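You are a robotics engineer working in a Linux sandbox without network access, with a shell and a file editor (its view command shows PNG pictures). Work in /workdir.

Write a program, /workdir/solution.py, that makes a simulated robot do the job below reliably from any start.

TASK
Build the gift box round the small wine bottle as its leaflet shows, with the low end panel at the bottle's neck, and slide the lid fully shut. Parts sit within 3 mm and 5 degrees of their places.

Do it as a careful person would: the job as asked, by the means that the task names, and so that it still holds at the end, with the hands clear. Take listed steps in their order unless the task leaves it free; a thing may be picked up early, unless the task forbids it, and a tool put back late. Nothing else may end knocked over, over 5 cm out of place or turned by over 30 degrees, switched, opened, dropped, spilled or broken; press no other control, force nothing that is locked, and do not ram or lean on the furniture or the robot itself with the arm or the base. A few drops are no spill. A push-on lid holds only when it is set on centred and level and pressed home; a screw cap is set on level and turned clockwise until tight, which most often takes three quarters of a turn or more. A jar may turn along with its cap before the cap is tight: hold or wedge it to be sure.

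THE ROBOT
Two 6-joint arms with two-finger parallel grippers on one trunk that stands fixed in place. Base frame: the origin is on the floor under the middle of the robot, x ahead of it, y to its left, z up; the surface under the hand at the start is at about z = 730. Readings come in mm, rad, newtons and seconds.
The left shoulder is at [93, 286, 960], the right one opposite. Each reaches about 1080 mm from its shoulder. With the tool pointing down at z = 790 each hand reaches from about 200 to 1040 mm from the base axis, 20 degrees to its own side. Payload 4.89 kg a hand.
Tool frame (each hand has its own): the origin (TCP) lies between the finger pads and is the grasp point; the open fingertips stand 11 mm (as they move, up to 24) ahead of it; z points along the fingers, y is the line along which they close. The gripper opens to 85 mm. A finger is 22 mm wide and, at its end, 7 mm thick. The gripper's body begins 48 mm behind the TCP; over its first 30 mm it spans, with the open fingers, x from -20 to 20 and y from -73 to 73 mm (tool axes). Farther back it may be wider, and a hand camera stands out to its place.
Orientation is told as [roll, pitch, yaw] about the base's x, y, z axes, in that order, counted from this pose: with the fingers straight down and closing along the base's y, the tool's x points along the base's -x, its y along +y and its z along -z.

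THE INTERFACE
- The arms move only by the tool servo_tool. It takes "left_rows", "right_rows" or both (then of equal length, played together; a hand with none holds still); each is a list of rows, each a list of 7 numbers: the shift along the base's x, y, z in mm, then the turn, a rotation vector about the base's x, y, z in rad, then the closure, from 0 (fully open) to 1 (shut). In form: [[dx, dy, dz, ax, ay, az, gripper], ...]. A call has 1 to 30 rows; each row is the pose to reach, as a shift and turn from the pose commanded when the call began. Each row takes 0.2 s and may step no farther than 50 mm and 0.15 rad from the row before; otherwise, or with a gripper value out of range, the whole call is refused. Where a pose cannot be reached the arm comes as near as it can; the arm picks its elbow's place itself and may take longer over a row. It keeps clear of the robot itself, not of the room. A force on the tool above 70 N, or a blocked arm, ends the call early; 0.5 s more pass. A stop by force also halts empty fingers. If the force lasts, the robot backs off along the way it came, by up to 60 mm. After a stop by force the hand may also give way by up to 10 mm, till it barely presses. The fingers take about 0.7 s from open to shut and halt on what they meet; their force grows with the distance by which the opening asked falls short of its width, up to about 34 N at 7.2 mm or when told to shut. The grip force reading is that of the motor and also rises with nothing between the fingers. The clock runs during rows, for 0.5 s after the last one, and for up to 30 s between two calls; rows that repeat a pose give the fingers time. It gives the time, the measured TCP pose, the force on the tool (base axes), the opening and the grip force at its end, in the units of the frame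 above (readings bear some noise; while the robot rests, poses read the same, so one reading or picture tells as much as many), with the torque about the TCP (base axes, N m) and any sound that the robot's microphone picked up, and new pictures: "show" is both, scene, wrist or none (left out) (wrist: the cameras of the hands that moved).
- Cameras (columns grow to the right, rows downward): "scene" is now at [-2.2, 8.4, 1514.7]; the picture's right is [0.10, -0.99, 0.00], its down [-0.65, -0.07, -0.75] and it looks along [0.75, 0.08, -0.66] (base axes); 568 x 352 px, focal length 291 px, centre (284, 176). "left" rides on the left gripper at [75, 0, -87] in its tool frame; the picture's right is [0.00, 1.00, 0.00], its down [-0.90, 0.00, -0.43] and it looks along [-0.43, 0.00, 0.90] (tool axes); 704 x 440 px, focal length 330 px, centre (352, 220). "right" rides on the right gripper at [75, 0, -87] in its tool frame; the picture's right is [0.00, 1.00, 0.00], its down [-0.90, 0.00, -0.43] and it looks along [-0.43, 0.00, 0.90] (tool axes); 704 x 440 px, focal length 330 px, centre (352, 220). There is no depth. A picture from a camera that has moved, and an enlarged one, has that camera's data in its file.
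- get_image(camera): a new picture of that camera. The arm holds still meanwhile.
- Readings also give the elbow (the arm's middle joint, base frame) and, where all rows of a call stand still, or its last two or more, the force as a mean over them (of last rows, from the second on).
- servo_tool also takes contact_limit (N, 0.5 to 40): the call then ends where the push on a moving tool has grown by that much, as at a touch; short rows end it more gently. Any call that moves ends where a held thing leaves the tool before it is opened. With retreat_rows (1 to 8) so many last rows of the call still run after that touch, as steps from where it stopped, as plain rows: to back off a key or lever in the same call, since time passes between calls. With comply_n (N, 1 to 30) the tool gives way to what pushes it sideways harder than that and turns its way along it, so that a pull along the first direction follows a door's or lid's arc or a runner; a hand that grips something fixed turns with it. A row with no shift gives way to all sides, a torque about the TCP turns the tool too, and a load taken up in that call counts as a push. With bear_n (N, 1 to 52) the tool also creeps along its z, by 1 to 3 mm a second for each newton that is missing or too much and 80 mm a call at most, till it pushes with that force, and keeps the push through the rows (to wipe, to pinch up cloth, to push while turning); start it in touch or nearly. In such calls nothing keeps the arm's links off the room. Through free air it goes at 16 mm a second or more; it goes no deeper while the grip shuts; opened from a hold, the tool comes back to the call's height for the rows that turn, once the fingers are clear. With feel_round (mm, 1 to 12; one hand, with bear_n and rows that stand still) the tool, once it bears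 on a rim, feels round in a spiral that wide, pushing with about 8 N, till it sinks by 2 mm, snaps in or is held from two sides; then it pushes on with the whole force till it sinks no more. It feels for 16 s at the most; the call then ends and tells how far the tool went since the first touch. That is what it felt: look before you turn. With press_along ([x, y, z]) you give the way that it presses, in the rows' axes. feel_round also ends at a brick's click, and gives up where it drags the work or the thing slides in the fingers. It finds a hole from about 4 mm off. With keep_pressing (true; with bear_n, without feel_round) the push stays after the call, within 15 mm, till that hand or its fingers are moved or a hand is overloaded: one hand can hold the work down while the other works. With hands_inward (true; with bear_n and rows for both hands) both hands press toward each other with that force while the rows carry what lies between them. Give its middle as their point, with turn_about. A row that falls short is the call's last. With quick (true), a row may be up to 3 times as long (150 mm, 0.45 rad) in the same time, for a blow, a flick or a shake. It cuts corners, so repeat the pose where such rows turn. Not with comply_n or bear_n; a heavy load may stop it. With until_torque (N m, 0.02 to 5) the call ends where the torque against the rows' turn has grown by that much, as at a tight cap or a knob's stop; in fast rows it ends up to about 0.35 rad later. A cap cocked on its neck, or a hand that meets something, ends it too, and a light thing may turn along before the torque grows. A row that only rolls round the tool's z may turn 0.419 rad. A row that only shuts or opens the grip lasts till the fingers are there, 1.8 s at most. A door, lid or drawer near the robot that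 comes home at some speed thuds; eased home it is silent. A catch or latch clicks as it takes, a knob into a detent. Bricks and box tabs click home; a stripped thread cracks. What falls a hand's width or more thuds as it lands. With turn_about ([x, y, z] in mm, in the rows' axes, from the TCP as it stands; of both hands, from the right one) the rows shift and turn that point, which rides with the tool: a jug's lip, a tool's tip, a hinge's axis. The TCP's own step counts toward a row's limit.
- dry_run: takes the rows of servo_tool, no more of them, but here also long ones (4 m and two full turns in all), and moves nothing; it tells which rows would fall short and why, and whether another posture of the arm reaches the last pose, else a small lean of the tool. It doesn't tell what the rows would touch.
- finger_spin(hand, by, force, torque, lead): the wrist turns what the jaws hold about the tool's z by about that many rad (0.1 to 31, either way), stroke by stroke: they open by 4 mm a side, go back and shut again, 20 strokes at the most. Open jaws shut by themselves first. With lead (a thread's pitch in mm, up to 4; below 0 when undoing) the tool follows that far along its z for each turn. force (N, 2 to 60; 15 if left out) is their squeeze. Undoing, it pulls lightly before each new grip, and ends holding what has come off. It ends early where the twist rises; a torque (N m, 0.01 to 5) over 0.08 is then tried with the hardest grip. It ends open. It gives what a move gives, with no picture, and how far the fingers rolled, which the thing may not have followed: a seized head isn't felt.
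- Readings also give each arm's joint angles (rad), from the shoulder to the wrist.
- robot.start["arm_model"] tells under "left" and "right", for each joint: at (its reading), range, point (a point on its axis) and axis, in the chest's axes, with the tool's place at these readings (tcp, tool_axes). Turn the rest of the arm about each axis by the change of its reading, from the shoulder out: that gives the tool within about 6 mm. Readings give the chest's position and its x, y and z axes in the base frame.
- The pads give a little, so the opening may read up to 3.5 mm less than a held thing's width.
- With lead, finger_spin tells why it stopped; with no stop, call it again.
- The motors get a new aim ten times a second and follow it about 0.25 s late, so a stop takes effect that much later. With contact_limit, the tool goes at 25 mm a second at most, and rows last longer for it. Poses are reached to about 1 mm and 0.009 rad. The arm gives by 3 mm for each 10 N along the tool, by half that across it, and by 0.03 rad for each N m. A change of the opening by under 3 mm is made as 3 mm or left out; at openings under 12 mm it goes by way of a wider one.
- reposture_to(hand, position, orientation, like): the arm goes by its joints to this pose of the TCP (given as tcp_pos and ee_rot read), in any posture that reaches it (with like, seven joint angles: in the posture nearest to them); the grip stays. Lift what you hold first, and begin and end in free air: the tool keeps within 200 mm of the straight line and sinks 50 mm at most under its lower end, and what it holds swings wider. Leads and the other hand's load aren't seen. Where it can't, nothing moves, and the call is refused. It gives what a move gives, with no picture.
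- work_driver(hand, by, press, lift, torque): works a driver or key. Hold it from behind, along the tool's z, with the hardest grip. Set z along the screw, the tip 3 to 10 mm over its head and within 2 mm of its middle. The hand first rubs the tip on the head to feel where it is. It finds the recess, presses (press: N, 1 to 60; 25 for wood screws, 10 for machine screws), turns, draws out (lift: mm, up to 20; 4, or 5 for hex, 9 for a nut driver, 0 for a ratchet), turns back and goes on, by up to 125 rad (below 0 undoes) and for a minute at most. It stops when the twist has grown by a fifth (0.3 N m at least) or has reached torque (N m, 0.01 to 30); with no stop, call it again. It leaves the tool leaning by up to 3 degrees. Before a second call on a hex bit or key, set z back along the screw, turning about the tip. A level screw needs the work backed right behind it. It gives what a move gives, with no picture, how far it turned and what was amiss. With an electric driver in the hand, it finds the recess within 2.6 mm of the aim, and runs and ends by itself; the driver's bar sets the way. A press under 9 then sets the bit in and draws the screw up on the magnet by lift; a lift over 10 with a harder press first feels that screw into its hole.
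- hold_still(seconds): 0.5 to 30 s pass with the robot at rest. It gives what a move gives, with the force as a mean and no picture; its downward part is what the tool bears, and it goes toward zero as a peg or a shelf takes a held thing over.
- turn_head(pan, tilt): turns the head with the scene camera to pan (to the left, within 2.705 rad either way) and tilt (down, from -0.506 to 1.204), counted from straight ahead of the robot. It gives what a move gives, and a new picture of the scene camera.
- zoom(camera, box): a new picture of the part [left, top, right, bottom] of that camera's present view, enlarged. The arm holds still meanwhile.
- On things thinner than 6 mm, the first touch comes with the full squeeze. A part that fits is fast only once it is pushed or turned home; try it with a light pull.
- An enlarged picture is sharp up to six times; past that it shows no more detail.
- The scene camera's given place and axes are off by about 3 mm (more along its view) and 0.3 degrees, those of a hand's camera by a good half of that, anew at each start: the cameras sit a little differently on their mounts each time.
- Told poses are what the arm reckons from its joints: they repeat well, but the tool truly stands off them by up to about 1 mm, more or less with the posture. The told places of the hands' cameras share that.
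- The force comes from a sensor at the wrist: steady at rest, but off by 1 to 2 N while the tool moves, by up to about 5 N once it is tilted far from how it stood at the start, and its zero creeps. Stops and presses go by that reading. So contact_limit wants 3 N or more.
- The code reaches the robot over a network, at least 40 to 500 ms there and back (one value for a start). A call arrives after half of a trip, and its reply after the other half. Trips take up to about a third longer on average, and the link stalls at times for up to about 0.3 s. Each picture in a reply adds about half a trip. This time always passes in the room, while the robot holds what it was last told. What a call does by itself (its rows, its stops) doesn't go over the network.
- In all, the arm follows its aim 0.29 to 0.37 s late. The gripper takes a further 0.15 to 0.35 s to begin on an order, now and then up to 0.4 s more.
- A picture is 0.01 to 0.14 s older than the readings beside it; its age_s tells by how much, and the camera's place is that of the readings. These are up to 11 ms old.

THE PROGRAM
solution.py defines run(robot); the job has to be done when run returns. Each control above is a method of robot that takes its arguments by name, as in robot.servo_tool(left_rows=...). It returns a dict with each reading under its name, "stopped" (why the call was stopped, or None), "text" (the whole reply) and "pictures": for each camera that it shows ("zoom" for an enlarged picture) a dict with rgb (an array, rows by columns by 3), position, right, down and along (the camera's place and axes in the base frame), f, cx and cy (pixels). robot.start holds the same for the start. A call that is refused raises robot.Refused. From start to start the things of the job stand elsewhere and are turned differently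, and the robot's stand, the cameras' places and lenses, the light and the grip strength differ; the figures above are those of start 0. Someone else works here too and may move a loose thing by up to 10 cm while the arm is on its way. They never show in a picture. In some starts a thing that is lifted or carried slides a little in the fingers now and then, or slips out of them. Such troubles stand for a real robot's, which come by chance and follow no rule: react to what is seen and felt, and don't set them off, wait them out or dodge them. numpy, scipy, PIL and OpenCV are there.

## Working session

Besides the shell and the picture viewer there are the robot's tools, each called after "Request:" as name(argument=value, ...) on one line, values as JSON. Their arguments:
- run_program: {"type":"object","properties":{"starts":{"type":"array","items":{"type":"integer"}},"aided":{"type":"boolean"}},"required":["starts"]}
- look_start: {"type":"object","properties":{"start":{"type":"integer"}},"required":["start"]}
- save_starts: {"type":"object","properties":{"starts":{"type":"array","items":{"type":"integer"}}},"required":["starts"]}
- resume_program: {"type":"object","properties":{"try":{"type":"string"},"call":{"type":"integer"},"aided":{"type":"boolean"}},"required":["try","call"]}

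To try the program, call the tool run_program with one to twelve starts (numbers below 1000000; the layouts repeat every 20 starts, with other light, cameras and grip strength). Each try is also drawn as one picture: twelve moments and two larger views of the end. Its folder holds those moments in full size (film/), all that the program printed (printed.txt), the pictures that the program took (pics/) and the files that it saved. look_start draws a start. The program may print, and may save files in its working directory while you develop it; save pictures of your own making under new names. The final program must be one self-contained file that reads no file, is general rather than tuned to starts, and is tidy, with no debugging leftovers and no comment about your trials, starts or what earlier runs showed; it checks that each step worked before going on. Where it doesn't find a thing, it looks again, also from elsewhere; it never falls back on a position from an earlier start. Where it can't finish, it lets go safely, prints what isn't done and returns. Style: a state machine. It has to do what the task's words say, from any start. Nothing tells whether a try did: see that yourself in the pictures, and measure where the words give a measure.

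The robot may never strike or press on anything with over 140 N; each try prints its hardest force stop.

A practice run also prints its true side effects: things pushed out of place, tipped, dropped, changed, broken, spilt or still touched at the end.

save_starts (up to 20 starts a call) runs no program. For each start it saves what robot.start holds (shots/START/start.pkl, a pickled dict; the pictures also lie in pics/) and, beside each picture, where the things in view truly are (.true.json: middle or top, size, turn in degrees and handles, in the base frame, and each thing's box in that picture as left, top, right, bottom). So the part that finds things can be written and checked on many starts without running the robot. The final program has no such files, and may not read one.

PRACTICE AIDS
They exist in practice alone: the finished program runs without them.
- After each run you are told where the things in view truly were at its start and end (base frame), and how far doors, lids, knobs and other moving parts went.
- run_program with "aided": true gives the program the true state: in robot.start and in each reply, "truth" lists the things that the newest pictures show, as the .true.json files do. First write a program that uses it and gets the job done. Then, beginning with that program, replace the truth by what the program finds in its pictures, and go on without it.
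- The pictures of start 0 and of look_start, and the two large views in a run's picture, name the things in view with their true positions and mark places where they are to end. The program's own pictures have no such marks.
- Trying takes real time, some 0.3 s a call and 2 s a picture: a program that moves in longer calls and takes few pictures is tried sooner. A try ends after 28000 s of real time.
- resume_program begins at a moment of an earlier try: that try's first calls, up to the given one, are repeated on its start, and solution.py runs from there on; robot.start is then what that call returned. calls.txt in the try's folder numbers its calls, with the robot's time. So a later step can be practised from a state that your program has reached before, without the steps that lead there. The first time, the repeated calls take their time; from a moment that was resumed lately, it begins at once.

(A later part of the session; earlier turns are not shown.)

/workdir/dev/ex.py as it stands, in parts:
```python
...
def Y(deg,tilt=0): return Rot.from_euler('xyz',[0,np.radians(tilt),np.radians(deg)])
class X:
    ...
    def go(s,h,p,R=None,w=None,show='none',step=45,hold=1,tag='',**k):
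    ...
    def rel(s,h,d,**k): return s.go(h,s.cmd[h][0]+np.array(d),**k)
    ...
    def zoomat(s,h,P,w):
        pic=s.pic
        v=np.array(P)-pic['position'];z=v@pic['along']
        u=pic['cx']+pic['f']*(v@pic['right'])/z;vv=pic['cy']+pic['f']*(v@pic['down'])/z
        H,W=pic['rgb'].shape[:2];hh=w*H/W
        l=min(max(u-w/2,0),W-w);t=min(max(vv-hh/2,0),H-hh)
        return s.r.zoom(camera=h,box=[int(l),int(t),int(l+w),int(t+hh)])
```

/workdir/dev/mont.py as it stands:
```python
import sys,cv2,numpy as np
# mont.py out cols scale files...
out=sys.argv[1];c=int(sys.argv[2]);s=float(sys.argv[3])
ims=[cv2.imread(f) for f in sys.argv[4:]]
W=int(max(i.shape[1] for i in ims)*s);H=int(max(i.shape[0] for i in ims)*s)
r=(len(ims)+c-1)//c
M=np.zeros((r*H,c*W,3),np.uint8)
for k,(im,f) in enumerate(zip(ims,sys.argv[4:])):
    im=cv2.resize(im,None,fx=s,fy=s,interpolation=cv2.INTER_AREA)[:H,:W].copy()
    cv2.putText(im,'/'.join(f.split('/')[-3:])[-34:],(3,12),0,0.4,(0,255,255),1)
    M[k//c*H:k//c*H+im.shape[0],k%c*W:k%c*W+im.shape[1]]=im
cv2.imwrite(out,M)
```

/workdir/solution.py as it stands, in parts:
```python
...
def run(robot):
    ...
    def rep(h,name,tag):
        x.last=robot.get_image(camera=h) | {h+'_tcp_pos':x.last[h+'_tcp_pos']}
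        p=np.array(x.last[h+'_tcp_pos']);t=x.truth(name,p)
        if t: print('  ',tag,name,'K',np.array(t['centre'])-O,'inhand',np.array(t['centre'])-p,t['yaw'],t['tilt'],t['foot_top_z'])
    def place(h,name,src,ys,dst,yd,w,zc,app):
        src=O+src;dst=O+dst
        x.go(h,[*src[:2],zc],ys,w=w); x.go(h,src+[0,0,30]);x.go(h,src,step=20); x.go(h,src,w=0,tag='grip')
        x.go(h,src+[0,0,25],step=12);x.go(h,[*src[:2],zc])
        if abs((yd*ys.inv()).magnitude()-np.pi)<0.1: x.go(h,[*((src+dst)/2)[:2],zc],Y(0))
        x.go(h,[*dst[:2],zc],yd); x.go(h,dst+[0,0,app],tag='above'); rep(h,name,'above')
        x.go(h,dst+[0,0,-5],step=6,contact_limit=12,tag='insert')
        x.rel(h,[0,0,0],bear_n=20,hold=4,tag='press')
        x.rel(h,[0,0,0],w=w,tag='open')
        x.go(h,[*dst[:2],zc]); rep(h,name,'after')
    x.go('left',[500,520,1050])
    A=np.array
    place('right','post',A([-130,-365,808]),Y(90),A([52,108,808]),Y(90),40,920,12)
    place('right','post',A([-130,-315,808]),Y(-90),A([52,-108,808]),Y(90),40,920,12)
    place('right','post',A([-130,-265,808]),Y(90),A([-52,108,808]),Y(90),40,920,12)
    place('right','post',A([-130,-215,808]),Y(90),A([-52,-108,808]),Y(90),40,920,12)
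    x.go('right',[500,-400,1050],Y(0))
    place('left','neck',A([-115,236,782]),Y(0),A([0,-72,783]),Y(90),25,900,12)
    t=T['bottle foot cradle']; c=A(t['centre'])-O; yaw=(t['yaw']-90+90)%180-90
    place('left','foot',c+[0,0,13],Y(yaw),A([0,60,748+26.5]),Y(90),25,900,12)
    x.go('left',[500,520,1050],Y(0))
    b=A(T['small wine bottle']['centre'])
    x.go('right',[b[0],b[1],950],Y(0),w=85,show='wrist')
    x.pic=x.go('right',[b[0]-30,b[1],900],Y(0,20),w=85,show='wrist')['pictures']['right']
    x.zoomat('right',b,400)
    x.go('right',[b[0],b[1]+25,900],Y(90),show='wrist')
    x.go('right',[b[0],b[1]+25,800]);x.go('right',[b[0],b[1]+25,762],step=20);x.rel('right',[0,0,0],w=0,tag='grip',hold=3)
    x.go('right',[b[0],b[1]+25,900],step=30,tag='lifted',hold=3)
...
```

```bash
cd /workdir/runs/008_start13; head -72 printed.txt | grep -vE "^(open|above)" | cut -c1-190 | sed -e 's/and): the force on the tool //'; tail -4 calls.txt;  ls film
```

```text
grip 10.0 right [ 555. -395.  808.] [554.7, -395.3, 807.7] [0.002, -0.001, 1.571] [0.8, -1.0, 1.4] [0.14, 0.11, 0.01] 17.9  []
   above post K [ 51. 108. 802.] inhand [ -0.9   0.4 -17.4] 180.0 0 [761.0, 844.0]
insert 19.4 right [737.  78. 803.] [736.7, 77.9, 807.2] [0.0, -0.001, 1.571] [-1.5, -1.4, 8.1] [0.05, 0.06, 0.01] 17.9  []
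press 21.2 right [737.  78. 803.] [737.2, 78.7, 803.5] [-0.002, -0.003, 1.569] [-3.6, -3.1, 15.9] [0.08, 0.16, 0.0] 17.9  []
   after post K [ 52. 109. 790.] inhand [   0.4    1.9 -121.3] 180.0 0 [748.0, 832.0]
grip 34.6 right [ 555. -345.  808.] [554.9, -345.0, 807.8] [-0.002, 0.0, -1.574] [0.5, -0.6, 0.7] [0.08, 0.06, 0.01] 17.9  []
   above post K [  52. -107.  802.] inhand [  0.    1.3 -18.2] 90.0 1 [760.0, 843.0]
insert 46.8 right [ 737. -138.  803.] [737.0, -138.2, 814.5] [0.0, -0.002, 1.567] [-0.6, -0.4, 0.3] [0.05, -0.06, 0.01] 17.9 changed by as muc []
press 48.5 right [ 737.  -138.2  814.5] [737.0, -138.1, 805.5] [0.0, -0.002, 1.567] [-2.5, -1.8, 8.0] [0.11, 0.03, 0.03] 17.9  []
   after post K [  51. -107.  790.] inhand [  -1.1    1.3 -126.9] 90.0 0 [748.0, 832.0]
grip 58.8 right [ 555. -295.  808.] [555.1, -295.2, 804.6] [0.0, -0.002, 1.567] [-0.2, -1.5, 0.8] [0.21, -0.04, 0.0] 17.9  []
   above post K [-53. 108. 803.] inhand [ -0.9   0.  -14.2] -90.0 0 [761.0, 845.0]
insert 67.6 right [633.  78. 803.] [633.1, 78.0, 804.2] [0.002, -0.002, 1.567] [-3.6, -3.2, 9.2] [0.11, 0.19, -0.01] 17.9  []
press 69.3 right [633.  78. 803.] [633.1, 78.5, 800.0] [-0.002, -0.004, 1.567] [-3.8, -1.1, 14.5] [0.05, 0.11, -0.01] 17.9  []
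   after post K [-53. 109. 790.] inhand [  -0.9    1.3 -122.2] -90.0 0 [748.0, 832.0]
grip 79.8 right [ 555. -245.  808.] [555.3, -244.7, 808.3] [0.002, -0.002, 1.567] [0.7, -0.7, 0.7] [0.09, 0.1, 0.02] 17.9  []
   above post K [ -52. -108.  802.] inhand [ -0.3  -0.5 -18.2] 0.0 0 [760.0, 844.0]
insert 87.3 right [ 633. -138.  803.] [633.0, -137.5, 813.1] [0.002, -0.002, 1.567] [0.7, -0.9, 0.5] [0.11, 0.11, -0.02] 17.9 changed by as muc []
press 89.0 right [ 633.  -137.5  813.1] [633.5, -137.5, 803.7] [0.0, -0.002, 1.567] [-3.6, -2.3, 15.9] [0.09, 0.11, 0.02] 17.9  []
   after post K [ -52. -108.  790.] inhand [   0.3    0.3 -124.1] 0.0 0 [748.0, 832.0]
grip 102.7 left [570. 206. 782.] [573.2, 204.6, 802.1] [0.002, -0.01, -0.006] [-0.5, 0.2, 0.7] [-0.03, -0.05, -0.02] 80.0 nd): the force on the tool passed its limit a []
   above neck K [-115.  235.  766.] inhand [-115.8  306.4  -29.5] -90.0 0 [747.0, 784.0]
insert 112.3 left [ 685. -102.  778.] [685.6, -101.4, 779.9] [-0.002, 0.0, 1.574] [-1.5, 0.9, 5.7] [-0.01, -0.08, 0.01] 0.0  []
press 114.1 left [ 685. -102.  778.] [685.6, -101.4, 779.9] [-0.003, 0.0, 1.574] [-5.8, 4.1, 21.2] [0.07, 0.04, 0.03] 0.0  []
   after neck K [-115.  235.  766.] inhand [-114.6  306.6 -125.1] -90.0 0 [747.0, 784.0]
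grip 126.2 left [532. 102. 769.] [534.1, 100.7, 783.0] [0.0, 0.003, -0.939] [-0.1, 0.5, 0.6] [-0.07, -0.03, 0.0] 8.6 nd): the force on the tool passed its limit a []
   above foot K [-152.  133.  756.] inhand [-152.5   72.7  -30.6] 36.0 0 [742.0, 769.0]
insert 136.5 left [685.   30.  769.5] [685.4, 30.2, 779.9] [0.0, -0.005, 1.571] [-0.3, 0.6, 1.6] [-0.1, 0.0, 0.01] 0.0 nd): the force on the tool changed by as much []
press 138.3 left [685.4  30.2 779.9] [685.4, 30.3, 779.8] [0.0, -0.003, 1.571] [-5.2, 3.6, 20.0] [-0.09, 0.13, 0.01] 0.0  []
   after foot K [-152.  133.  756.] inhand [-152.2   72.4 -134.7] 36.0 0 [742.0, 769.0]
grip 158.4 right [ 776. -570.  762.] [775.9, -569.9, 756.0] [0.002, -0.005, 1.569] [0.0, -0.8, 2.8] [0.14, 0.04, 0.04] 50.7  []
lifted 160.7 right [ 776. -570.  900.] [776.0, -569.6, 893.1] [0.004, -0.007, 1.569] [-0.2, -0.2, -3.4] [0.05, -0.03, -0.01] 50.7  []
   above wine K [ -1.  -1. 893.] inhand [ -0.7 -25.8  -0.2] 179.0 90 [856.0, 930.0]
down 168.2 right [685.  -5. 780.] [685.0, -5.0, 781.9] [0.002, -0.005, 1.569] [-0.1, -0.5, -2.0] [0.09, -0.08, 0.03] 50.7 changed by as muc []
   down wine K [ -1.   0. 782.] inhand [ -1.  -25.    0.1] 179.0 90 [745.0, 818.0]
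   after wine K [ -1.   0. 781.] inhand [  -1.2  -25.3 -118.9] 179.0 90 [745.0, 818.0]
grip 181.9 left [685.5 270.  823. ] [685.2, 269.1, 823.3] [0.0, -0.009, 1.571] [-1.3, 0.2, 1.7] [-0.01, -0.11, 0.01] 16.0  []
   above railed K [-47.   0. 869.] inhand [ -0.2   0.8 -43. ] -90.0 0 [830.0, 907.0]
insert 192.7 left [638. -30. 827.] [638.3, -30.8, 837.1] [-0.002, -0.005, 1.571] [0.2, 0.2, 1.6] [0.01, -0.11, 0.0] 16.0 changed by as muc []
press 194.4 left [638.3 -30.8 837.1] [638.8, -31.1, 836.6] [-0.002, -0.004, 1.571] [-2.0, 2.6, 19.9] [0.06, 0.15, 0.0] 16.0  []
   after railed K [-47.   0. 794.] inhand [   0.3   -0.1 -126.9] -90.0 0 [756.0, 832.0]
grip 204.9 left [740.5 270.  823. ] [740.2, 270.4, 822.9] [0.001, -0.004, 1.571] [-0.6, 0.2, 0.7] [-0.03, 0.0, 0.01] 16.0  []
   above railed K [ 47.   0. 874.] inhand [  0.2  -0.1 -37.7] 90.0 0 [836.0, 912.0]
insert 219.5 left [732. -30. 827.] [732.4, -29.9, 832.0] [0.0, -0.003, -1.573] [-2.6, 2.0, 10.1] [-0.03, -0.05, 0.03] 16.0  []
press 221.3 left [732. -30. 827.] [732.5, -30.0, 831.9] [0.003, -0.005, -1.573] [-3.0, 3.0, 19.7] [0.01, 0.03, 0.02] 16.0  []
   after railed K [ 47.   0. 794.] inhand [   0.8    0.  -126.5] 90.0 0 [756.0, 832.0]
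grip 235.0 left [625. 206. 813.] [625.0, 205.7, 813.3] [-0.002, -0.009, 1.574] [-0.9, 0.3, 0.8] [-0.03, -0.13, 0.0] 7.4  []
   above tall K [  0. 108. 873.] inhand [ -0.1   0.3 -28.5] -180.0 0 [835.0, 911.0]
insert 246.6 left [685.  78. 817.] [684.9, 77.9, 825.5] [-0.002, -0.005, 0.004] [-0.7, 0.0, 2.3] [-0.04, -0.04, 0.0] 7.4 changed by as muc []
press 248.3 left [684.9  77.9 825.5] [685.2, 78.0, 825.3] [-0.009, -0.005, 0.003] [-4.4, 2.6, 19.5] [-0.22, 0.16, -0.02] 7.4  []
   after tall K [  0. 108. 794.] inhand [  -0.1    0.  -127. ] -180.0 0 [756.0, 832.0]
grip 259.4 left [625. 334. 811.] [624.9, 333.8, 810.7] [0.002, -0.003, 1.573] [0.2, 0.2, 0.8] [-0.02, 0.02, 0.01] 5.9  []
160 274.1 s servo_tool
161 275.4 s servo_tool
162 275.5 s get_image
163 279.7 s servo_tool
00_0s.png
01_18s.png
02_36s.png
03_62s.png
04_78s.png
05_98s.png
06_118s.png
07_142s.png
08_168s.png
09_211s.png
10_250s.png
11_280s.png
```

```bash
cd /workdir/runs/008_start13; ls pics | grep png | tr '\n' ' '; python3 ../../dev/mont.py /tmp/a.png 3 0.65 $(ls pics/*.png | tail -15 | sed -n '2p;4p;6p;7p;11p;13p;12p;14p;15p')
```

```text
000_left.png 000_right.png 000_scene.png 013_right.png 019_right.png 032_right.png 038_right.png 049_right.png 056_right.png 067_right.png 073_right.png 086_left.png 092_left.png 103_left.png 109_left.png 111_right.png 112_right.png 114_zoom.png 115_right.png 122_right.png 126_right.png 129_right.png 141_left.png 147_left.png 158_left.png 164_left.png 174_left.png 180_left.png 190_left.png 195_left.png 
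```

View /tmp/a.png

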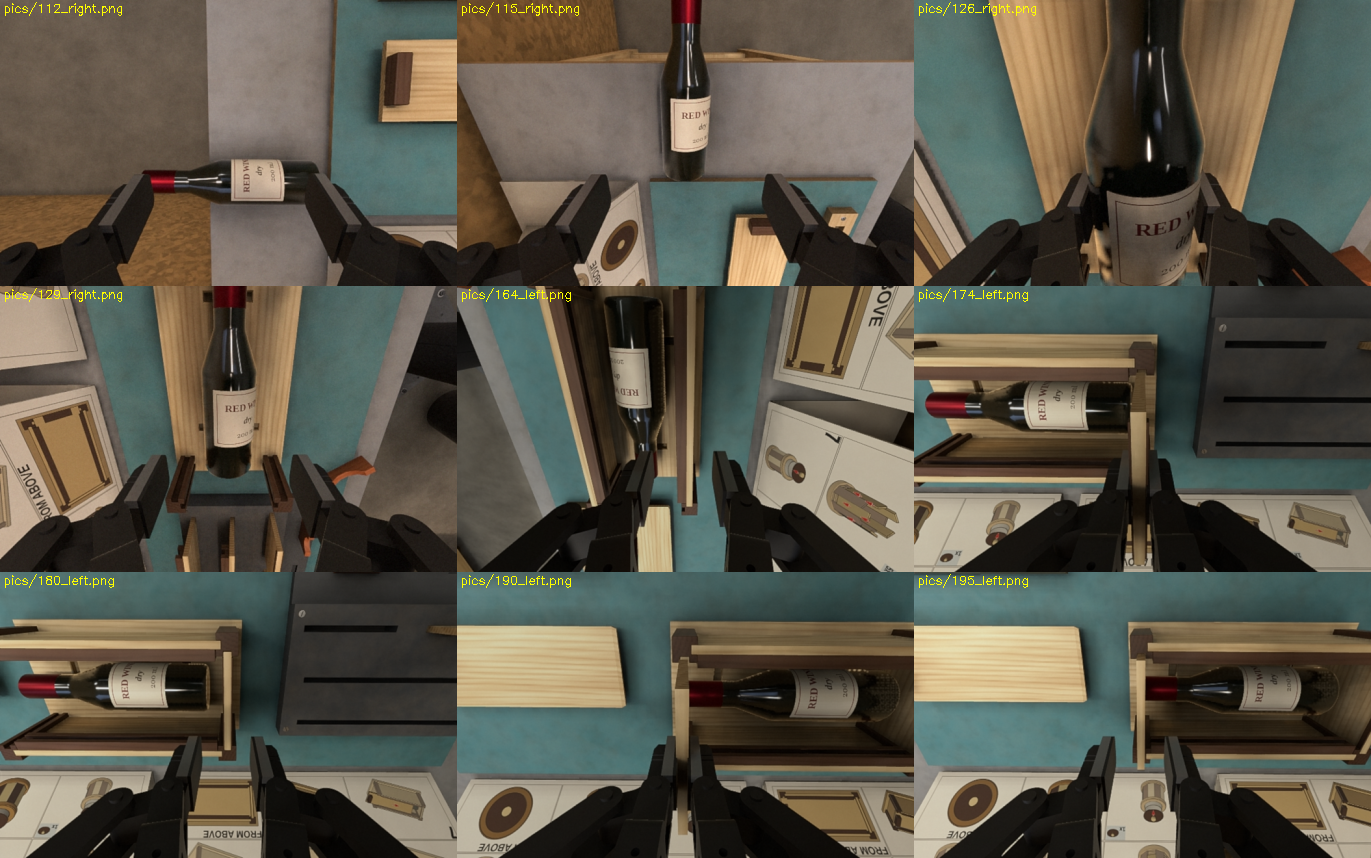

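```bash
cd /workdir; python3 - <<'E'
s=open('solution.py').read()
s=s.replace("A([-115,236,782]),Y(0),A([0,-72,783]),Y(90)","A([-115,236,782]),Y(90),A([0,-72,783]),Y(0)")
s=s.replace("yaw=(t['yaw']-90+90)%180-90","yaw=(t['yaw']+90)%180-90").replace("A([0,60,748+26.5]),Y(90)","A([0,60,748+26.5]),Y(0)")
s=s.replace("rep(h,name,'after')","rep(h,name,'after'); print('      bottle',[A(t['centre'])-O for t in x.last['truth'] if 'wine' in t['name']])")
s=s.replace("        if t: print('  ',tag","        if t and tag!='above': print('  ',tag")
s=s.replace("x.rel(h,[0,0,0],bear_n=20,hold=4,tag='press')","x.rel(h,[0,0,0],bear_n=15,hold=4,tag='press')").replace("x.rel(h,[0,0,0],w=w,tag='open')","x.go(h,x.cmd[h][0],w=w)").replace(",tag='above')",")").replace("tag='grip')","tag='grip' if 'post' not in name else '')")
s=s.replace("x.go(h,[*src[:2],zc],ys,w=w)","x.cmd[h][0]=A(x.last[h+'_tcp_pos']) if h+'_tcp_pos' in x.last else x.cmd[h][0]; x.go(h,[*src[:2],zc],ys,w=w)")
s+="""    x.go('right',O+[-20,-389.5,900],Y(0),w=36);x.go('right',O+[-20,-389.5,810]);x.go('right',O+[-20,-389.5,789],step=15);x.rel('right',[0,0,0],w=0,tag='grip',hold=2)
    x.go('right',O+[-20,-389.5,860],step=25,tag='lift',hold=3);rep('right','lid','lifted')
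    x.go('right',O+[0,-345,852.5],step=25,tag='ready',hold=3);rep('right','lid','ready')
    x.go('left',O+[-130,-90,890],Y(0,-30),show='wrist',w=85)
    for y in (-325,-310,-290,-250,-180,-120,-100):
        x.go('right',O+[0,y,852.5],step=6,contact_limit=10,tag='slide');rep('left','lid','slide')
    x.go('right',x.cmd['right'][0],w=36);x.rel('right',[0,0,80]);rep('right','lid','end')
    x.go('left',[500,520,1050],Y(0));x.go('right',O+[-30,0,950],Y(0),w=85)
"""
open('solution.py','w').write(s)
E
```

```text
(no output)
```

Request:
run_program(starts=[13], aided=true)

```text
start 13: the program ran to its end; ended at 315 s after 191 calls; force stops 0; side effects: gift floor was pushed out of place; picture: runs/009_start13/film.png
truly, at the start (base frame, mm): grooved walnut corner post middle [555.0, -245.0, 790.0], turned 0.0 degrees; grooved walnut corner post middle [555.0, -295.0, 790.0], turned -90.0 degrees; grooved walnut corner post middle [555.0, -345.0, 790.0], turned -90.0 degrees; grooved walnut corner post middle [555.0, -395.0, 790.0], turned -180.0 degrees; railed side panel middle [686.0, 270.0, 785.0], turned -90.0 degrees; railed side panel middle [741.0, 270.0, 785.0], turned -90.0 degrees; tall end panel middle [625.0, 206.0, 785.0], turned -90.0 degrees; low end panel middle [625.0, 334.0, 779.0], turned -90.0 degrees; bottle neck cradle middle [570.0, 206.0, 766.0], turned -90.0 degrees; bottle foot cradle middle [532.0, 102.0, 756.0], turned 36.0 degrees; small wine bottle middle [776.0, -595.0, 756.0], turned 179.0 degrees; small sliding lid middle [665.0, -316.0, 769.0], turned -90.0 degrees; teal kit board middle [670.0, -30.0, 748.0], turned -90.0 degrees; ice pail leaflet middle [939.0, -255.0, 863.0], turned -90.0 degrees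; mortised gift box floor middle [685.0, -30.0, 749.0], turned -90.0 degrees; gift box leaflet middle [939.0, 195.0, 863.0], turned -90.0 degrees
truly, at the end (base frame, mm): grooved walnut corner post middle [622.0, -153.0, 751.0], turned -13.0 degrees; grooved walnut corner post middle [633.0, 153.0, 787.0], turned -90.0 degrees; grooved walnut corner post middle [755.0, -178.0, 751.0], turned 16.0 degrees; grooved walnut corner post middle [737.0, 152.0, 787.0], turned 180.0 degrees; railed side panel middle [638.0, 17.0, 794.0], turned -91.0 degrees; railed side panel middle [729.0, 17.0, 793.0], turned 91.0 degrees; tall end panel middle [685.0, 155.0, 789.0], turned 180.0 degrees; low end panel middle [682.0, -88.0, 788.0], turned 178.0 degrees; small wine bottle middle [685.0, 21.0, 788.0], turned -180.0 degrees; small sliding lid middle [680.0, -129.0, 813.0], turned -89.0 degrees; mortised gift box floor middle [685.0, 22.0, 749.0], turned -90.0 degrees; teal kit board middle [670.0, -30.0, 748.0], turned -90.0 degrees; gift box leaflet middle [939.0, 195.0, 863.0], turned -90.0 degrees; ice pail leaflet middle [939.0, -255.0, 863.0], turned -90.0 degrees
0, 0.0, 14.0] [0.04, -0.01, 0.03] 5.9  []
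   after low end K [   1. -108.  788.] inhand [   0.8   -0.4 -134.4] -180.0 0 [756.0, 820.0]
      bottle [array([  0.,  -7., 788.])]
grip 281.5 right [ 665.  -419.5  789. ] [664.4, -419.8, 788.9] [0.005, -0.002, 0.003] [0.3, -1.7, 0.6] [0.17, 0.03, 0.02] 16.0  []
lift 283.4 right [ 665.  -419.5  860. ] [664.6, -419.9, 859.2] [0.004, -0.002, 0.003] [0.0, -1.0, -0.4] [0.08, 0.01, 0.0] 16.0  []
   lifted lid K [ -20. -286.  835.] inhand [  0.4 103.9 -24.2] -90.0 0 [823.0, 847.0]
ready 285.3 right [ 685.  -375.   852.5] [684.5, -375.0, 852.0] [0.004, -0.002, 0.003] [0.3, -1.6, 0.6] [0.15, 0.04, 0.0] 16.0  []
   ready lid K [   0. -241.  828.] inhand [  0.5 104.  -24. ] -90.0 0 [816.0, 840.0]
slide 291.1 right [ 685.  -355.   852.5] [684.0, -355.4, 851.8] [0.004, -0.002, 0.003] [0.7, -2.1, -0.2] [0.12, 0.07, -0.03] 16.0  []
   slide lid K [  -1. -222.  827.] inhand [ 129.3 -132.4  -55.6] -90.0 0 [815.0, 839.0]
slide 292.7 right [ 685.  -340.   852.5] [684.1, -341.6, 852.0] [0.002, -0.001, 0.004] [0.8, -6.7, 0.3] [0.19, 0.07, -0.04] 16.0  []
   slide lid K [  -1. -208.  828.] inhand [ 129.3 -118.3  -54.6] -90.0 1 [815.0, 840.0]
slide 294.6 right [ 685.  -320.   852.5] [684.4, -321.6, 851.5] [0.002, -0.001, 0.004] [1.1, -6.2, 0.4] [0.13, 0.12, -0.02] 16.0  []
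   slide lid K [  -1. -188.  827.] inhand [129.3 -98.3 -55.6] -90.0 0 [815.0, 839.0]
slide 296.7 right [ 685.  -280.   852.5] [684.8, -300.8, 852.4] [-0.007, 0.0, 0.003] [-0.3, -4.3, -0.1] [-0.01, 0.04, 0.0] 16.0 and): the force on the tool changed by as muc []
   slide lid K [   0. -167.  829.] inhand [130.3 -77.5 -53.6] -90.0 0 [817.0, 840.0]
slide 298.0 right [ 685.  -210.   852.5] [685.2, -299.5, 852.2] [0.001, 0.0, 0.002] [-0.1, -3.4, 0.6] [0.05, -0.04, -0.01] 16.0 and): the force on the tool changed by as muc []
   slide lid K [   0. -166.  831.] inhand [130.3 -76.5 -51.5] -90.0 1 [817.0, 844.0]
slide 303.5 right [ 685.  -150.   852.5] [683.6, -178.8, 852.3] [0.005, 0.002, 0.002] [0.6, -1.4, 0.8] [0.21, 0.06, -0.01] 0.0 hand): the held thing left the tool; the comm ['heard: thud, thud']
   slide lid K [ -4. -97. 814.] inhand [126.3  -7.4 -68.6] -89.0 34 [742.0, 885.0]
slide 306.5 right [ 685.  -130.   852.5] [684.7, -130.2, 852.6] [0.005, 0.002, 0.004] [1.1, -1.5, 0.2] [0.2, 0.13, -0.01] 0.0  []
   slide lid K [ -5. -99. 813.] inhand [125.3  -9.4 -69.6] -89.0 34 [742.0, 883.0]
   end lid K [ -5. -99. 813.] inhand [  -5.1    0.9 -119.7] -89.0 34 [742.0, 883.0]
```

```bash
cd /workdir/runs/009_start13; sed -n '17,66p' printed.txt | grep -vE "^(open|above)" | cut -c1-150 | sed -e 's/and): the force on the tool //' | grep -vE "^(grip)"; ls pics | grep png | tail -14 | tr '\n' ' '; python3 ../../dev/mont.py /tmp/a.png 2 0.9 $(ls pics/*.png | tail -10 | sed -n '1p;3p;5p;7p')
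```

```text
insert 111.9 left [ 685. -102.  778.] [684.7, -101.9, 789.4] [0.002, 0.0, 0.001] [-0.4, 1.3, 0.4] [-0.07, -0.03, -0.01] 8.2 nd): the force on the tool
press 113.6 left [ 684.7 -101.9  789.4] [684.2, -102.2, 784.9] [0.002, -0.002, 0.001] [-5.3, 2.0, 8.8] [0.05, -0.03, 0.01] 8.2  []
   after neck K [  0. -72. 767.] inhand [  -0.9    0.1 -129.1] -180.0 0 [748.0, 785.0]
      bottle [array([  91., -565.,  756.])]
insert 131.9 left [685.   30.  769.5] [684.8, 30.1, 780.3] [-0.002, -0.003, -0.001] [-0.7, -0.5, 1.9] [0.09, -0.06, 0.04] 8.2 nd): the force on the to
press 133.6 left [684.8  30.1 780.3] [684.8, 30.1, 780.2] [-0.002, -0.002, -0.001] [-4.2, 1.5, 15.3] [0.16, 0.08, 0.04] 8.2  []
   after foot K [  0.  60. 762.] inhand [   0.2   -0.2 -131.6] 0.0 0 [748.0, 775.0]
      bottle [array([  91., -565.,  756.])]
lifted 155.7 right [ 776. -570.  900.] [775.8, -569.9, 893.5] [0.007, 0.0, 1.572] [0.9, -1.4, -3.6] [0.21, 0.13, -0.01] 50.7  []
down 162.6 right [685.  -5. 780.] [685.1, -4.4, 798.2] [0.003, 0.009, 1.572] [-0.4, -1.2, -0.2] [0.19, -0.04, 0.01] 50.7 c
   down wine K [  0.   1. 788.] inhand [ -0.1 -24.6 -10.2] -180.0 90 [751.0, 825.0]
   after wine K [  0.   1. 788.] inhand [   0.4  -23.6 -112. ] -180.0 90 [751.0, 825.0]
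insert 187.3 left [638. -30. 827.] [637.7, -29.8, 832.4] [0.002, 0.0, 1.567] [-0.1, -0.3, 2.5] [0.04, -0.02, 0.01] 16.0 ch
press 189.0 left [637.7 -29.8 832.4] [637.9, -29.8, 832.3] [0.003, 0.0, 1.567] [-2.0, 1.1, 14.4] [0.12, 0.18, 0.02] 16.0  []
   after railed K [-47.   0. 794.] inhand [   0.3   -0.1 -129.5] -90.0 0 [756.0, 832.0]
      bottle [array([  0.,   1., 788.])]
insert 214.3 left [732. -30. 827.] [732.5, -30.2, 832.6] [0.002, 0.001, -1.571] [-2.1, 1.6, 11.1] [0.07, 0.05, 0.0] 16.0  []
press 216.1 left [732. -30. 827.] [732.5, -30.2, 832.5] [0.005, 0.002, -1.571] [-2.0, 1.5, 15.1] [0.17, 0.01, 0.02] 16.0  []
   after railed K [ 47.   0. 794.] inhand [   0.2    0.1 -128.1] 90.0 0 [756.0, 832.0]
      bottle [array([  0.,   1., 788.])]
insert 240.7 left [685.  78. 817.] [685.5, 78.7, 831.9] [0.002, 0.0, -0.007] [-1.4, -0.2, 3.4] [-0.1, -0.08, 0.02] 7.4 cha
press 242.4 left [685.5  78.7 831.9] [685.6, 79.3, 830.6] [-0.002, -0.002, -0.005] [-1.8, 5.2, 15.2] [-0.2, 0.1, 0.01] 8.2  []
   after tall K [  0. 108. 794.] inhand [   0.8    1.  -129.5] -180.0 0 [756.0, 832.0]
      bottle [array([  0., -10., 789.])]
insert 265.6 left [ 685. -138.  815.] [685.2, -138.4, 827.1] [0.002, 0.0, -0.002] [-0.6, -0.5, 2.2] [0.03, -0.1, 0.01] 5.9 and): the force on the tool
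press 267.3 left [ 685.2 -138.4  827.1] [685.2, -138.5, 826.9] [-0.002, 0.0, -0.002] [-3.0, 0.0, 14.0] [0.04, -0.01, 0.03] 5.9  []
   after low end K [   1. -108.  788.] inhand [   0.8   -0.4 -134.4] -180.0 0 [756.0, 820.0]
      bottle [array([  0.,  -7., 788.])]
lift 283.4 right [ 665.  -419.5  860. ] [664.6, -419.9, 859.2] [0.004, -0.002, 0.003] [0.0, -1.0, -0.4] [0.08, 0.01, 0.0] 16.0  []
   lifted lid K [ -20. -286.  835.] inhand [  0.4 103.9 -24.2] -90.0 0 [823.0, 847.0]
ready 285.3 right [ 685.  -375.   852.5] [684.5, -375.0, 852.0] [0.004, -0.002, 0.003] [0.3, -1.6, 0.6] [0.15, 0.04, 0.0] 16.0  []
   ready lid K [   0. -241.  828.] inhand [  0.5 104.  -24. ] -90.0 0 [816.0, 840.0]
slide 291.1 right [ 685.  -355.   852.5] [684.0, -355.4, 851.8] [0.004, -0.002, 0.003] [0.7, -2.1, -0.2] [0.12, 0.07, -0.03] 16.0  []
   slide lid K [  -1. -222.  827.] inhand [ 129.3 -132.4  -55.6] -90.0 0 [815.0, 839.0]
slide 292.7 right [ 685.  -340.   852.5] [684.1, -341.6, 852.0] [0.002, -0.001, 0.004] [0.8, -6.7, 0.3] [0.19, 0.07, -0.04] 16.0  []
   slide lid K [  -1. -208.  828.] inhand [ 129.3 -118.3  -54.6] -90.0 1 [815.0, 840.0]
slide 294.6 right [ 685.  -320.   852.5] [684.4, -321.6, 851.5] [0.002, -0.001, 0.004] [1.1, -6.2, 0.4] [0.13, 0.12, -0.02] 16.0  []
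   slide lid K [  -1. -188.  827.] inhand [129.3 -98.3 -55.6] -90.0 0 [815.0, 839.0]
slide 296.7 right [ 685.  -280.   852.5] [684.8, -300.8, 852.4] [-0.007, 0.0, 0.003] [-0.3, -4.3, -0.1] [-0.01, 0.04, 0.0] 16.0 and): the force on the
   slide lid K [   0. -167.  829.] inhand [130.3 -77.5 -53.6] -90.0 0 [817.0, 840.0]
slide 298.0 right [ 685.  -210.   852.5] [685.2, -299.5, 852.2] [0.001, 0.0, 0.002] [-0.1, -3.4, 0.6] [0.05, -0.04, -0.01] 16.0 and): the force on the
179_left.png 189_left.png 195_left.png 203_right.png 205_right.png 206_left.png 208_left.png 210_left.png 212_left.png 214_left.png 216_left.png 219_left.png 221_left.png 224_right.png 
```

View /tmp/a.png

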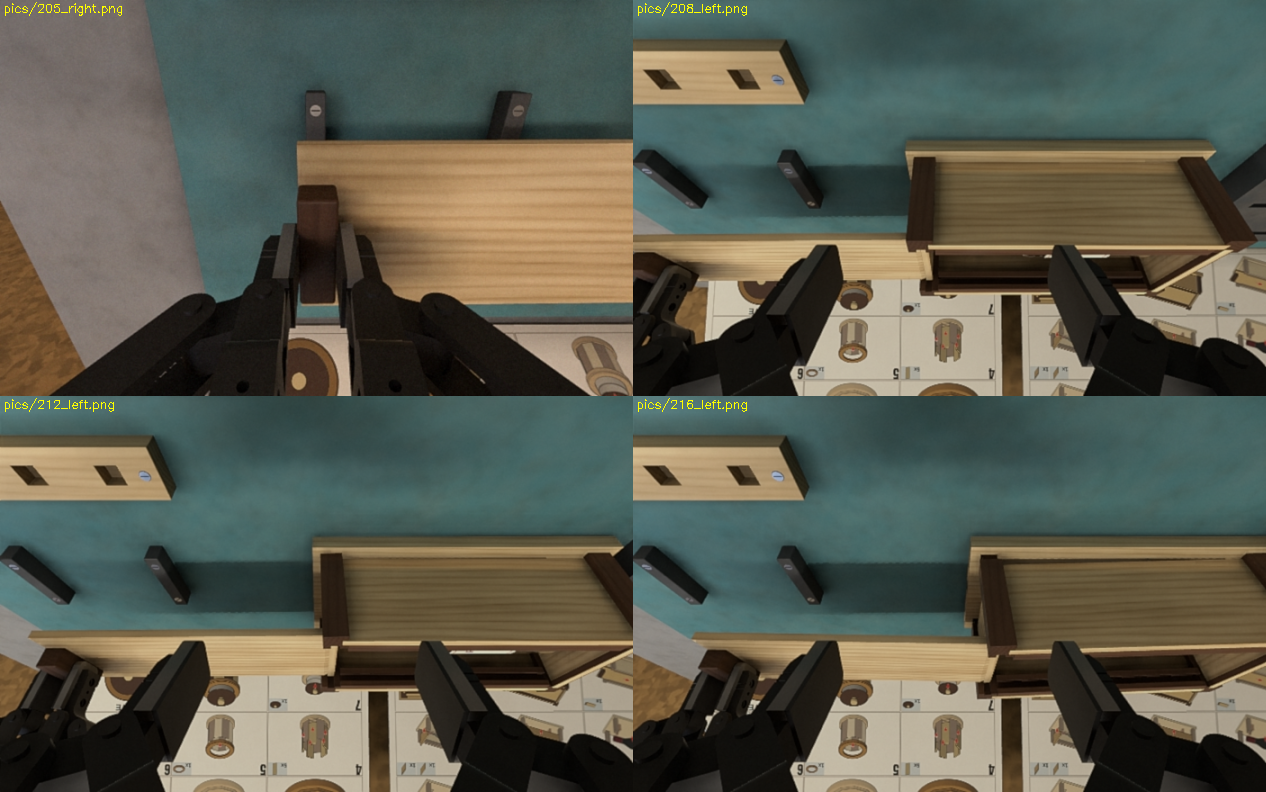

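```bash
cd /workdir; cat > solution.py <<'E'
import sys; sys.path.insert(0,'/workdir/dev')
from ex import *
def run(robot):
    x=X(robot);A=np.array
    T={t['name']:t for t in robot.start['truth']}
    O=np.array(T['small sliding lid']['centre'])+[20,286,0];O[2]=0
    def za(name,h,P,w):
        r=x.zoomat(h,P,w); im=r['pictures']['zoom']['rgb'][:,:,::-1]
        cv2.imwrite(name+'.png',im[::-1,::-1]); pickle.dump(r['pictures']['zoom'],open(name+'.pkl','wb'))
    def snap(h): x.pic=robot.get_image(camera=h)['pictures'][h]
    def pick(h,src,ys,w):
        src=O+src
        x.go(h,[*src[:2],930],ys,w=w); x.go(h,src+[0,0,30]);x.go(h,src,step=20); x.go(h,src,w=0,tag='grip')
        x.go(h,src+[0,0,25],step=12);x.go(h,[*src[:2],1000])
    def back(h,src,ys,w):
        src=O+src
        x.go(h,[*src[:2],1000],ys); x.go(h,src+[0,0,40]);x.go(h,src,step=8,contact_limit=6);x.rel(h,[0,0,0],w=w);x.go(h,[*src[:2],930])
    # right camera looks horizontally along +y from (600,-150,950)
    x.go('left',[600,400,1000])
    x.go('right',[600,-120,1000],Y(90)); x.go('right',[600,-120,975],Y(90,-64.5))
    cam=robot.get_image(camera='right')['pictures']['right'];print(cam['position'],cam['along']);c=cam['position']
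    H=A([600,60,c[2]])
    pick('left',A([-60,236,813]),Y(90),30)
    x.go('left',H+[0,0,30],Y(0));snap('right');za('tall_face','right',H,200);za('hand_side','right',H+[-40,0,130],420)
    x.go('left',H+[0,30,50],Y(90));snap('right');za('tall_edge','right',H+[0,-17,-12],118);
    x.go('left',H+[0,30,-30],Y(-90));x.go('left',H+[0,30,-50],Y(90));snap('right');za('hand_front','right',H+[0,-45,50],420)
    back('left',A([-60,236,813]),Y(90),30)
    pick('left',A([0.5,300,823]),Y(90),36)
    x.go('left',H+[0,0,38],Y(0));snap('right');za('side_face','right',H,330);za('side_corner','right',H+[-90,0,-28],118)
    x.go('left',H+[0,0,38],Y(180-20));snap('right');za('side_face2','right',H,330)
    x.go('left',H+[0,90,8],Y(90));snap('right');za('side_rail','right',H+[0,-13,0],118)
    x.go('left',H+[0,90,70],Y(90));snap('right');za('side_bot','right',H+[0,-13,0],118)
    back('left',A([0.5,300,823]),Y(90),36)
    pick('left',A([-115,236,790]),Y(90),25)
    x.go('left',H+[0,0,25],Y(0));snap('right');za('neck_face','right',H,118)
    x.go('left',H+[0,0,40],Y(90));snap('right');za('neck_edge','right',H+[0,-22,0],118)
    back('left',A([-115,236,790]),Y(90),25)
    t=T['bottle foot cradle']; cc=A(t['centre'])-O; yaw=(t['yaw']+90)%180-90
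    pick('left',cc+[0,0,13],Y(yaw),25)
    x.go('left',H+[0,0,13],Y(0));snap('right');za('foot_face','right',H,118)
    back('left',cc+[0,0,13],Y(yaw),25)
    x.go('left',[600,400,1000],Y(0));x.go('right',[600,-220,1000],Y(0))
    x.pic=x.go('right',O+[-30,-286,900],Y(0,22),show='wrist')['pictures']['right'];za('lid_top','right',O+[-20,-286,764],420)
    pick('right',A([-20,-389.5,789]),Y(0),36)
    x.go('right',[600,-200,1000])
    x.go('left',[600,80,1000],Y(-90)); x.go('left',[600,80,1005],Y(-90,-64.5));snap('left');za('lid_front','left',[600,15,972],200)
    x.go('right',[600,-200,1000]);x.go('right',[500,-20,1005],Y(-90));snap('left');za('lid_side','left',[700,22,978],118);za('lid_handle','left',[500,22,985],118)
    x.go('left',[600,300,1000],Y(0))
    back('right',A([-20,-389.5,789]),Y(0),36)
E
```

```text
(no output)
```

Request:
run_program(starts=[13], aided=true)

```text
start 13: the program ran to its end; ended at 167 s after 107 calls; force stops 0; side effects: none; picture: runs/010_start13/film.png
truly, at the start (base frame, mm): grooved walnut corner post middle [555.0, -245.0, 790.0], turned 0.0 degrees; grooved walnut corner post middle [555.0, -295.0, 790.0], turned -90.0 degrees; grooved walnut corner post middle [555.0, -345.0, 790.0], turned -90.0 degrees; grooved walnut corner post middle [555.0, -395.0, 790.0], turned -180.0 degrees; railed side panel middle [686.0, 270.0, 785.0], turned -90.0 degrees; railed side panel middle [741.0, 270.0, 785.0], turned -90.0 degrees; tall end panel middle [625.0, 206.0, 785.0], turned -90.0 degrees; low end panel middle [625.0, 334.0, 779.0], turned -90.0 degrees; bottle neck cradle middle [570.0, 206.0, 766.0], turned -90.0 degrees; bottle foot cradle middle [532.0, 102.0, 756.0], turned 36.0 degrees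; small wine bottle middle [776.0, -595.0, 756.0], turned 179.0 degrees; small sliding lid middle [665.0, -316.0, 769.0], turned -90.0 degrees; teal kit board middle [670.0, -30.0, 748.0], turned -90.0 degrees; ice pail leaflet middle [939.0, -255.0, 863.0], turned -90.0 degrees; mortised gift box floor middle [685.0, -30.0, 749.0], turned -90.0 degrees; gift box leaflet middle [939.0, 195.0, 863.0], turned -90.0 degrees
truly, at the end (base frame, mm): grooved walnut corner post middle [555.0, -245.0, 790.0], turned 0.0 degrees; grooved walnut corner post middle [555.0, -295.0, 790.0], turned -90.0 degrees; grooved walnut corner post middle [555.0, -345.0, 790.0], turned -90.0 degrees; grooved walnut corner post middle [555.0, -395.0, 790.0], turned -180.0 degrees; railed side panel middle [706.0, 269.0, 798.0], turned -92.0 degrees; railed side panel middle [740.0, 270.0, 785.0], turned -90.0 degrees; tall end panel middle [601.0, 90.0, 780.0], turned -113.0 degrees; low end panel middle [625.0, 334.0, 779.0], turned -90.0 degrees; bottle neck cradle middle [570.0, 207.0, 772.0], turned -96.0 degrees; bottle foot cradle middle [533.0, 102.0, 756.0], turned 30.0 degrees; small wine bottle middle [776.0, -595.0, 756.0], turned 179.0 degrees; small sliding lid middle [665.0, -316.0, 769.0], turned -90.0 degrees; ice pail leaflet middle [939.0, -255.0, 863.0], turned -90.0 degrees; teal kit board middle [670.0, -30.0, 748.0], turned -90.0 degrees; gift box leaflet middle [939.0, 195.0, 863.0], turned -90.0 degrees; mortised gift box floor middle [685.0, -30.0, 749.0], turned -90.0 degrees
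[ 599.2 -230.9  944.2] [0. 1. 0.]
grip 15.4 left [625. 206. 813.] [625.5, 205.7, 813.3] [0.0, -0.002, 1.574] [0.6, 0.0, 0.7] [0.0, 0.07, 0.0] 7.4  []
 35.8 left [600.   90.  894.2] [600.7, 89.7, 894.4] [0.002, 0.0, 1.503] [-0.3, 0.9, 0.3] [-0.13, -0.05, 0.0] 0.0 and): the held thing left the tool; the comma ['heard: thud']
grip 51.0 left [685.5 270.  823. ] [685.0, 269.9, 823.3] [0.0, -0.002, 1.569] [-0.9, 0.1, 0.4] [-0.02, -0.05, 0.01] 16.0  []
 62.5 left [600.   60.  982.2] [600.1, 60.6, 982.0] [0.0, -0.004, 2.679] [-0.2, 0.9, -0.2] [-0.11, -0.04, 0.01] 16.0  ['left hand out of reach, approached as far as the arm can: row 20 (row 20: joint 6 at its end (1 is at the shoulder); short by 1.0 mm and 0.105 rad)']
 72.7 left [685.5 270.  823. ] [685.9, 270.9, 843.2] [0.002, 0.002, 1.463] [0.7, 0.2, 1.3] [-0.05, 0.03, 0.0] 16.0 nd): the force on the tool changed by as much []
grip 81.4 left [570. 206. 790.] [569.8, 205.6, 789.6] [0.002, 0.002, 1.475] [-0.9, -0.1, 0.5] [-0.02, -0.02, 0.39] 9.8  []
 97.5 left [570. 206. 790.] [570.2, 206.0, 795.4] [0.002, -0.004, 1.461] [-0.1, 0.9, 2.0] [-0.14, -0.07, 0.01] 8.2 nd): the force on the tool changed by as much []
grip 107.4 left [532. 102. 769.] [531.8, 101.6, 768.9] [0.0, -0.005, 0.522] [-0.4, 0.3, 0.8] [-0.03, -0.06, 0.01] 8.2  []
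 119.3 left [532. 102. 769.] [532.7, 101.4, 772.6] [0.005, -0.003, 0.517] [0.7, 0.9, 2.1] [-0.12, 0.08, 0.01] 8.2 nd): the force on the tool changed by as much []
grip 136.4 right [ 665.  -419.5  789. ] [665.1, -420.2, 789.1] [-0.001, 0.002, 0.005] [0.0, -1.1, 1.3] [0.1, 0.02, 0.01] 16.0  []
```

```bash
cd /workdir/runs/010_start13; python3 ../../dev/mont.py /tmp/a.png 3 0.7 tall_face.png hand_side.png tall_edge.png hand_front.png side_face.png side_corner.png side_face2.png side_rail.png side_bot.png;  python3 ../../dev/mont.py /tmp/b.png 3 0.7 neck_face.png foot_face.png lid_top.png lid_front.png lid_side.png lid_handle.png
```

```text
(no output)
```

View /tmp/a.png

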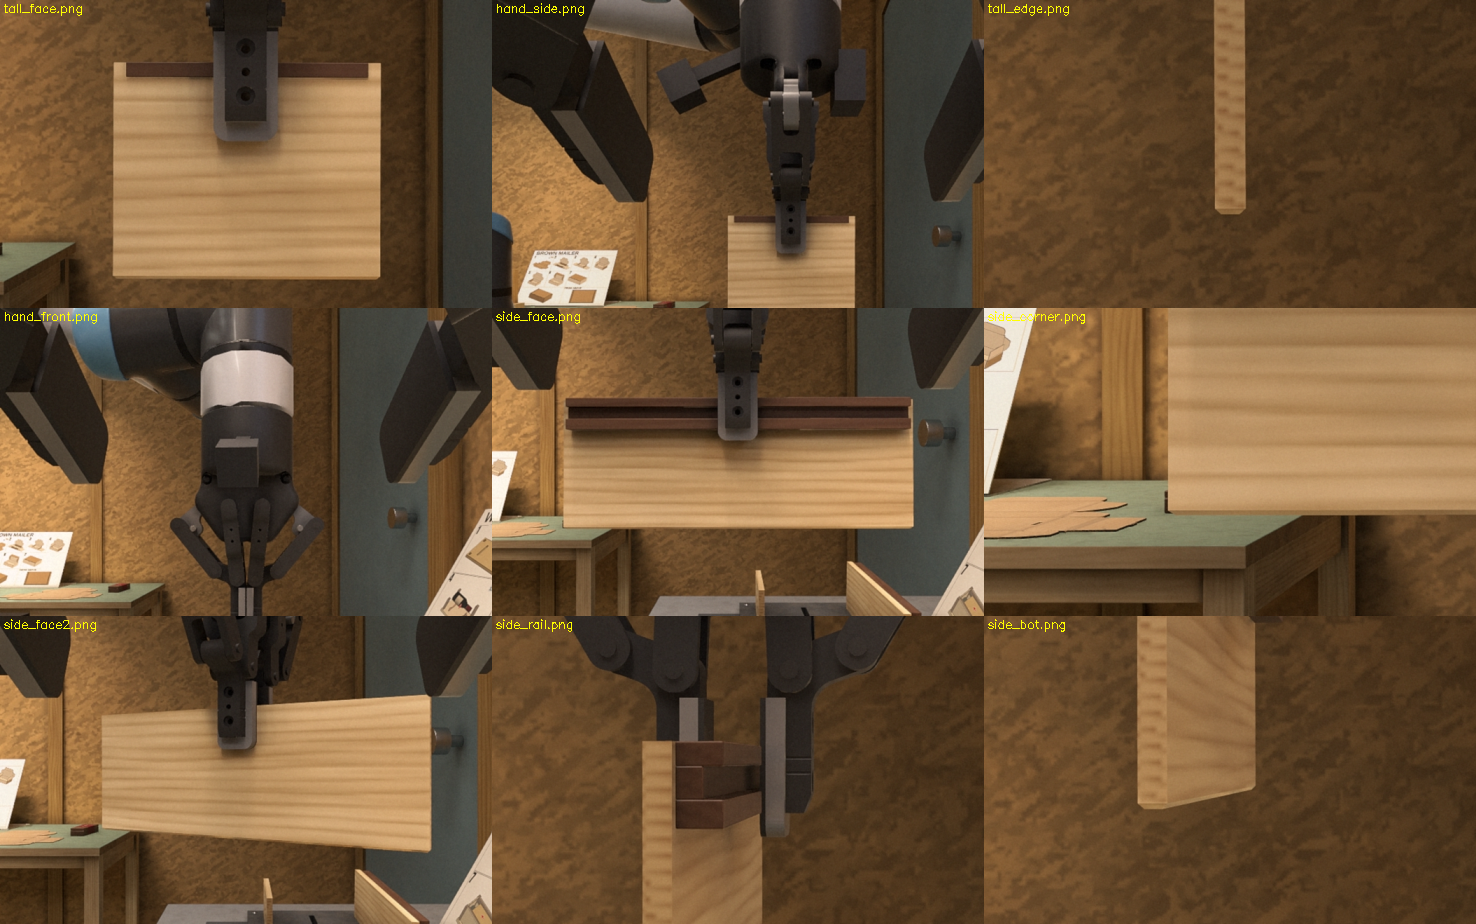

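View /tmp/b.png

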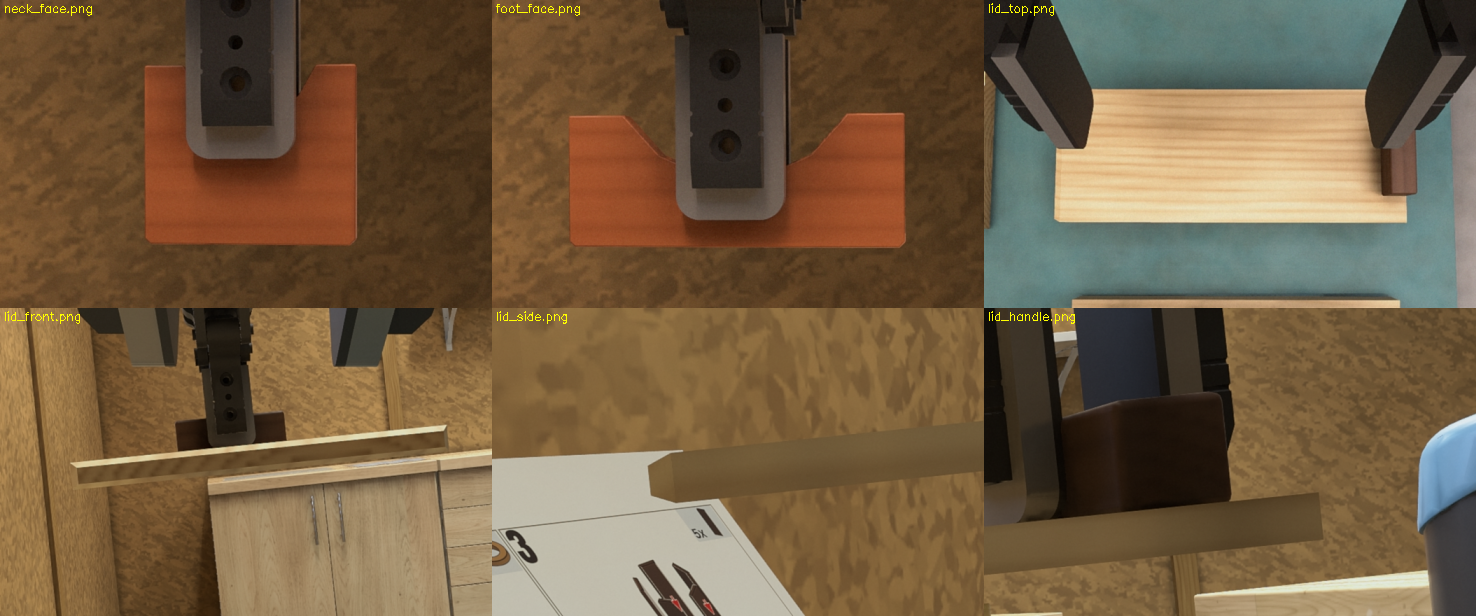

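```bash
cd /workdir/runs/005_start1; python3 - <<'E'
import cv2,numpy as np
a=cv2.imread('s4.png')[100:420,120:560]; a=cv2.resize(a,None,fx=2.5,fy=2.5,interpolation=cv2.INTER_CUBIC)
a=np.clip(a.astype(float)*1.6,0,255).astype(np.uint8)
cv2.imwrite('/tmp/a.png',a)
E
```

```text
(no output)
```

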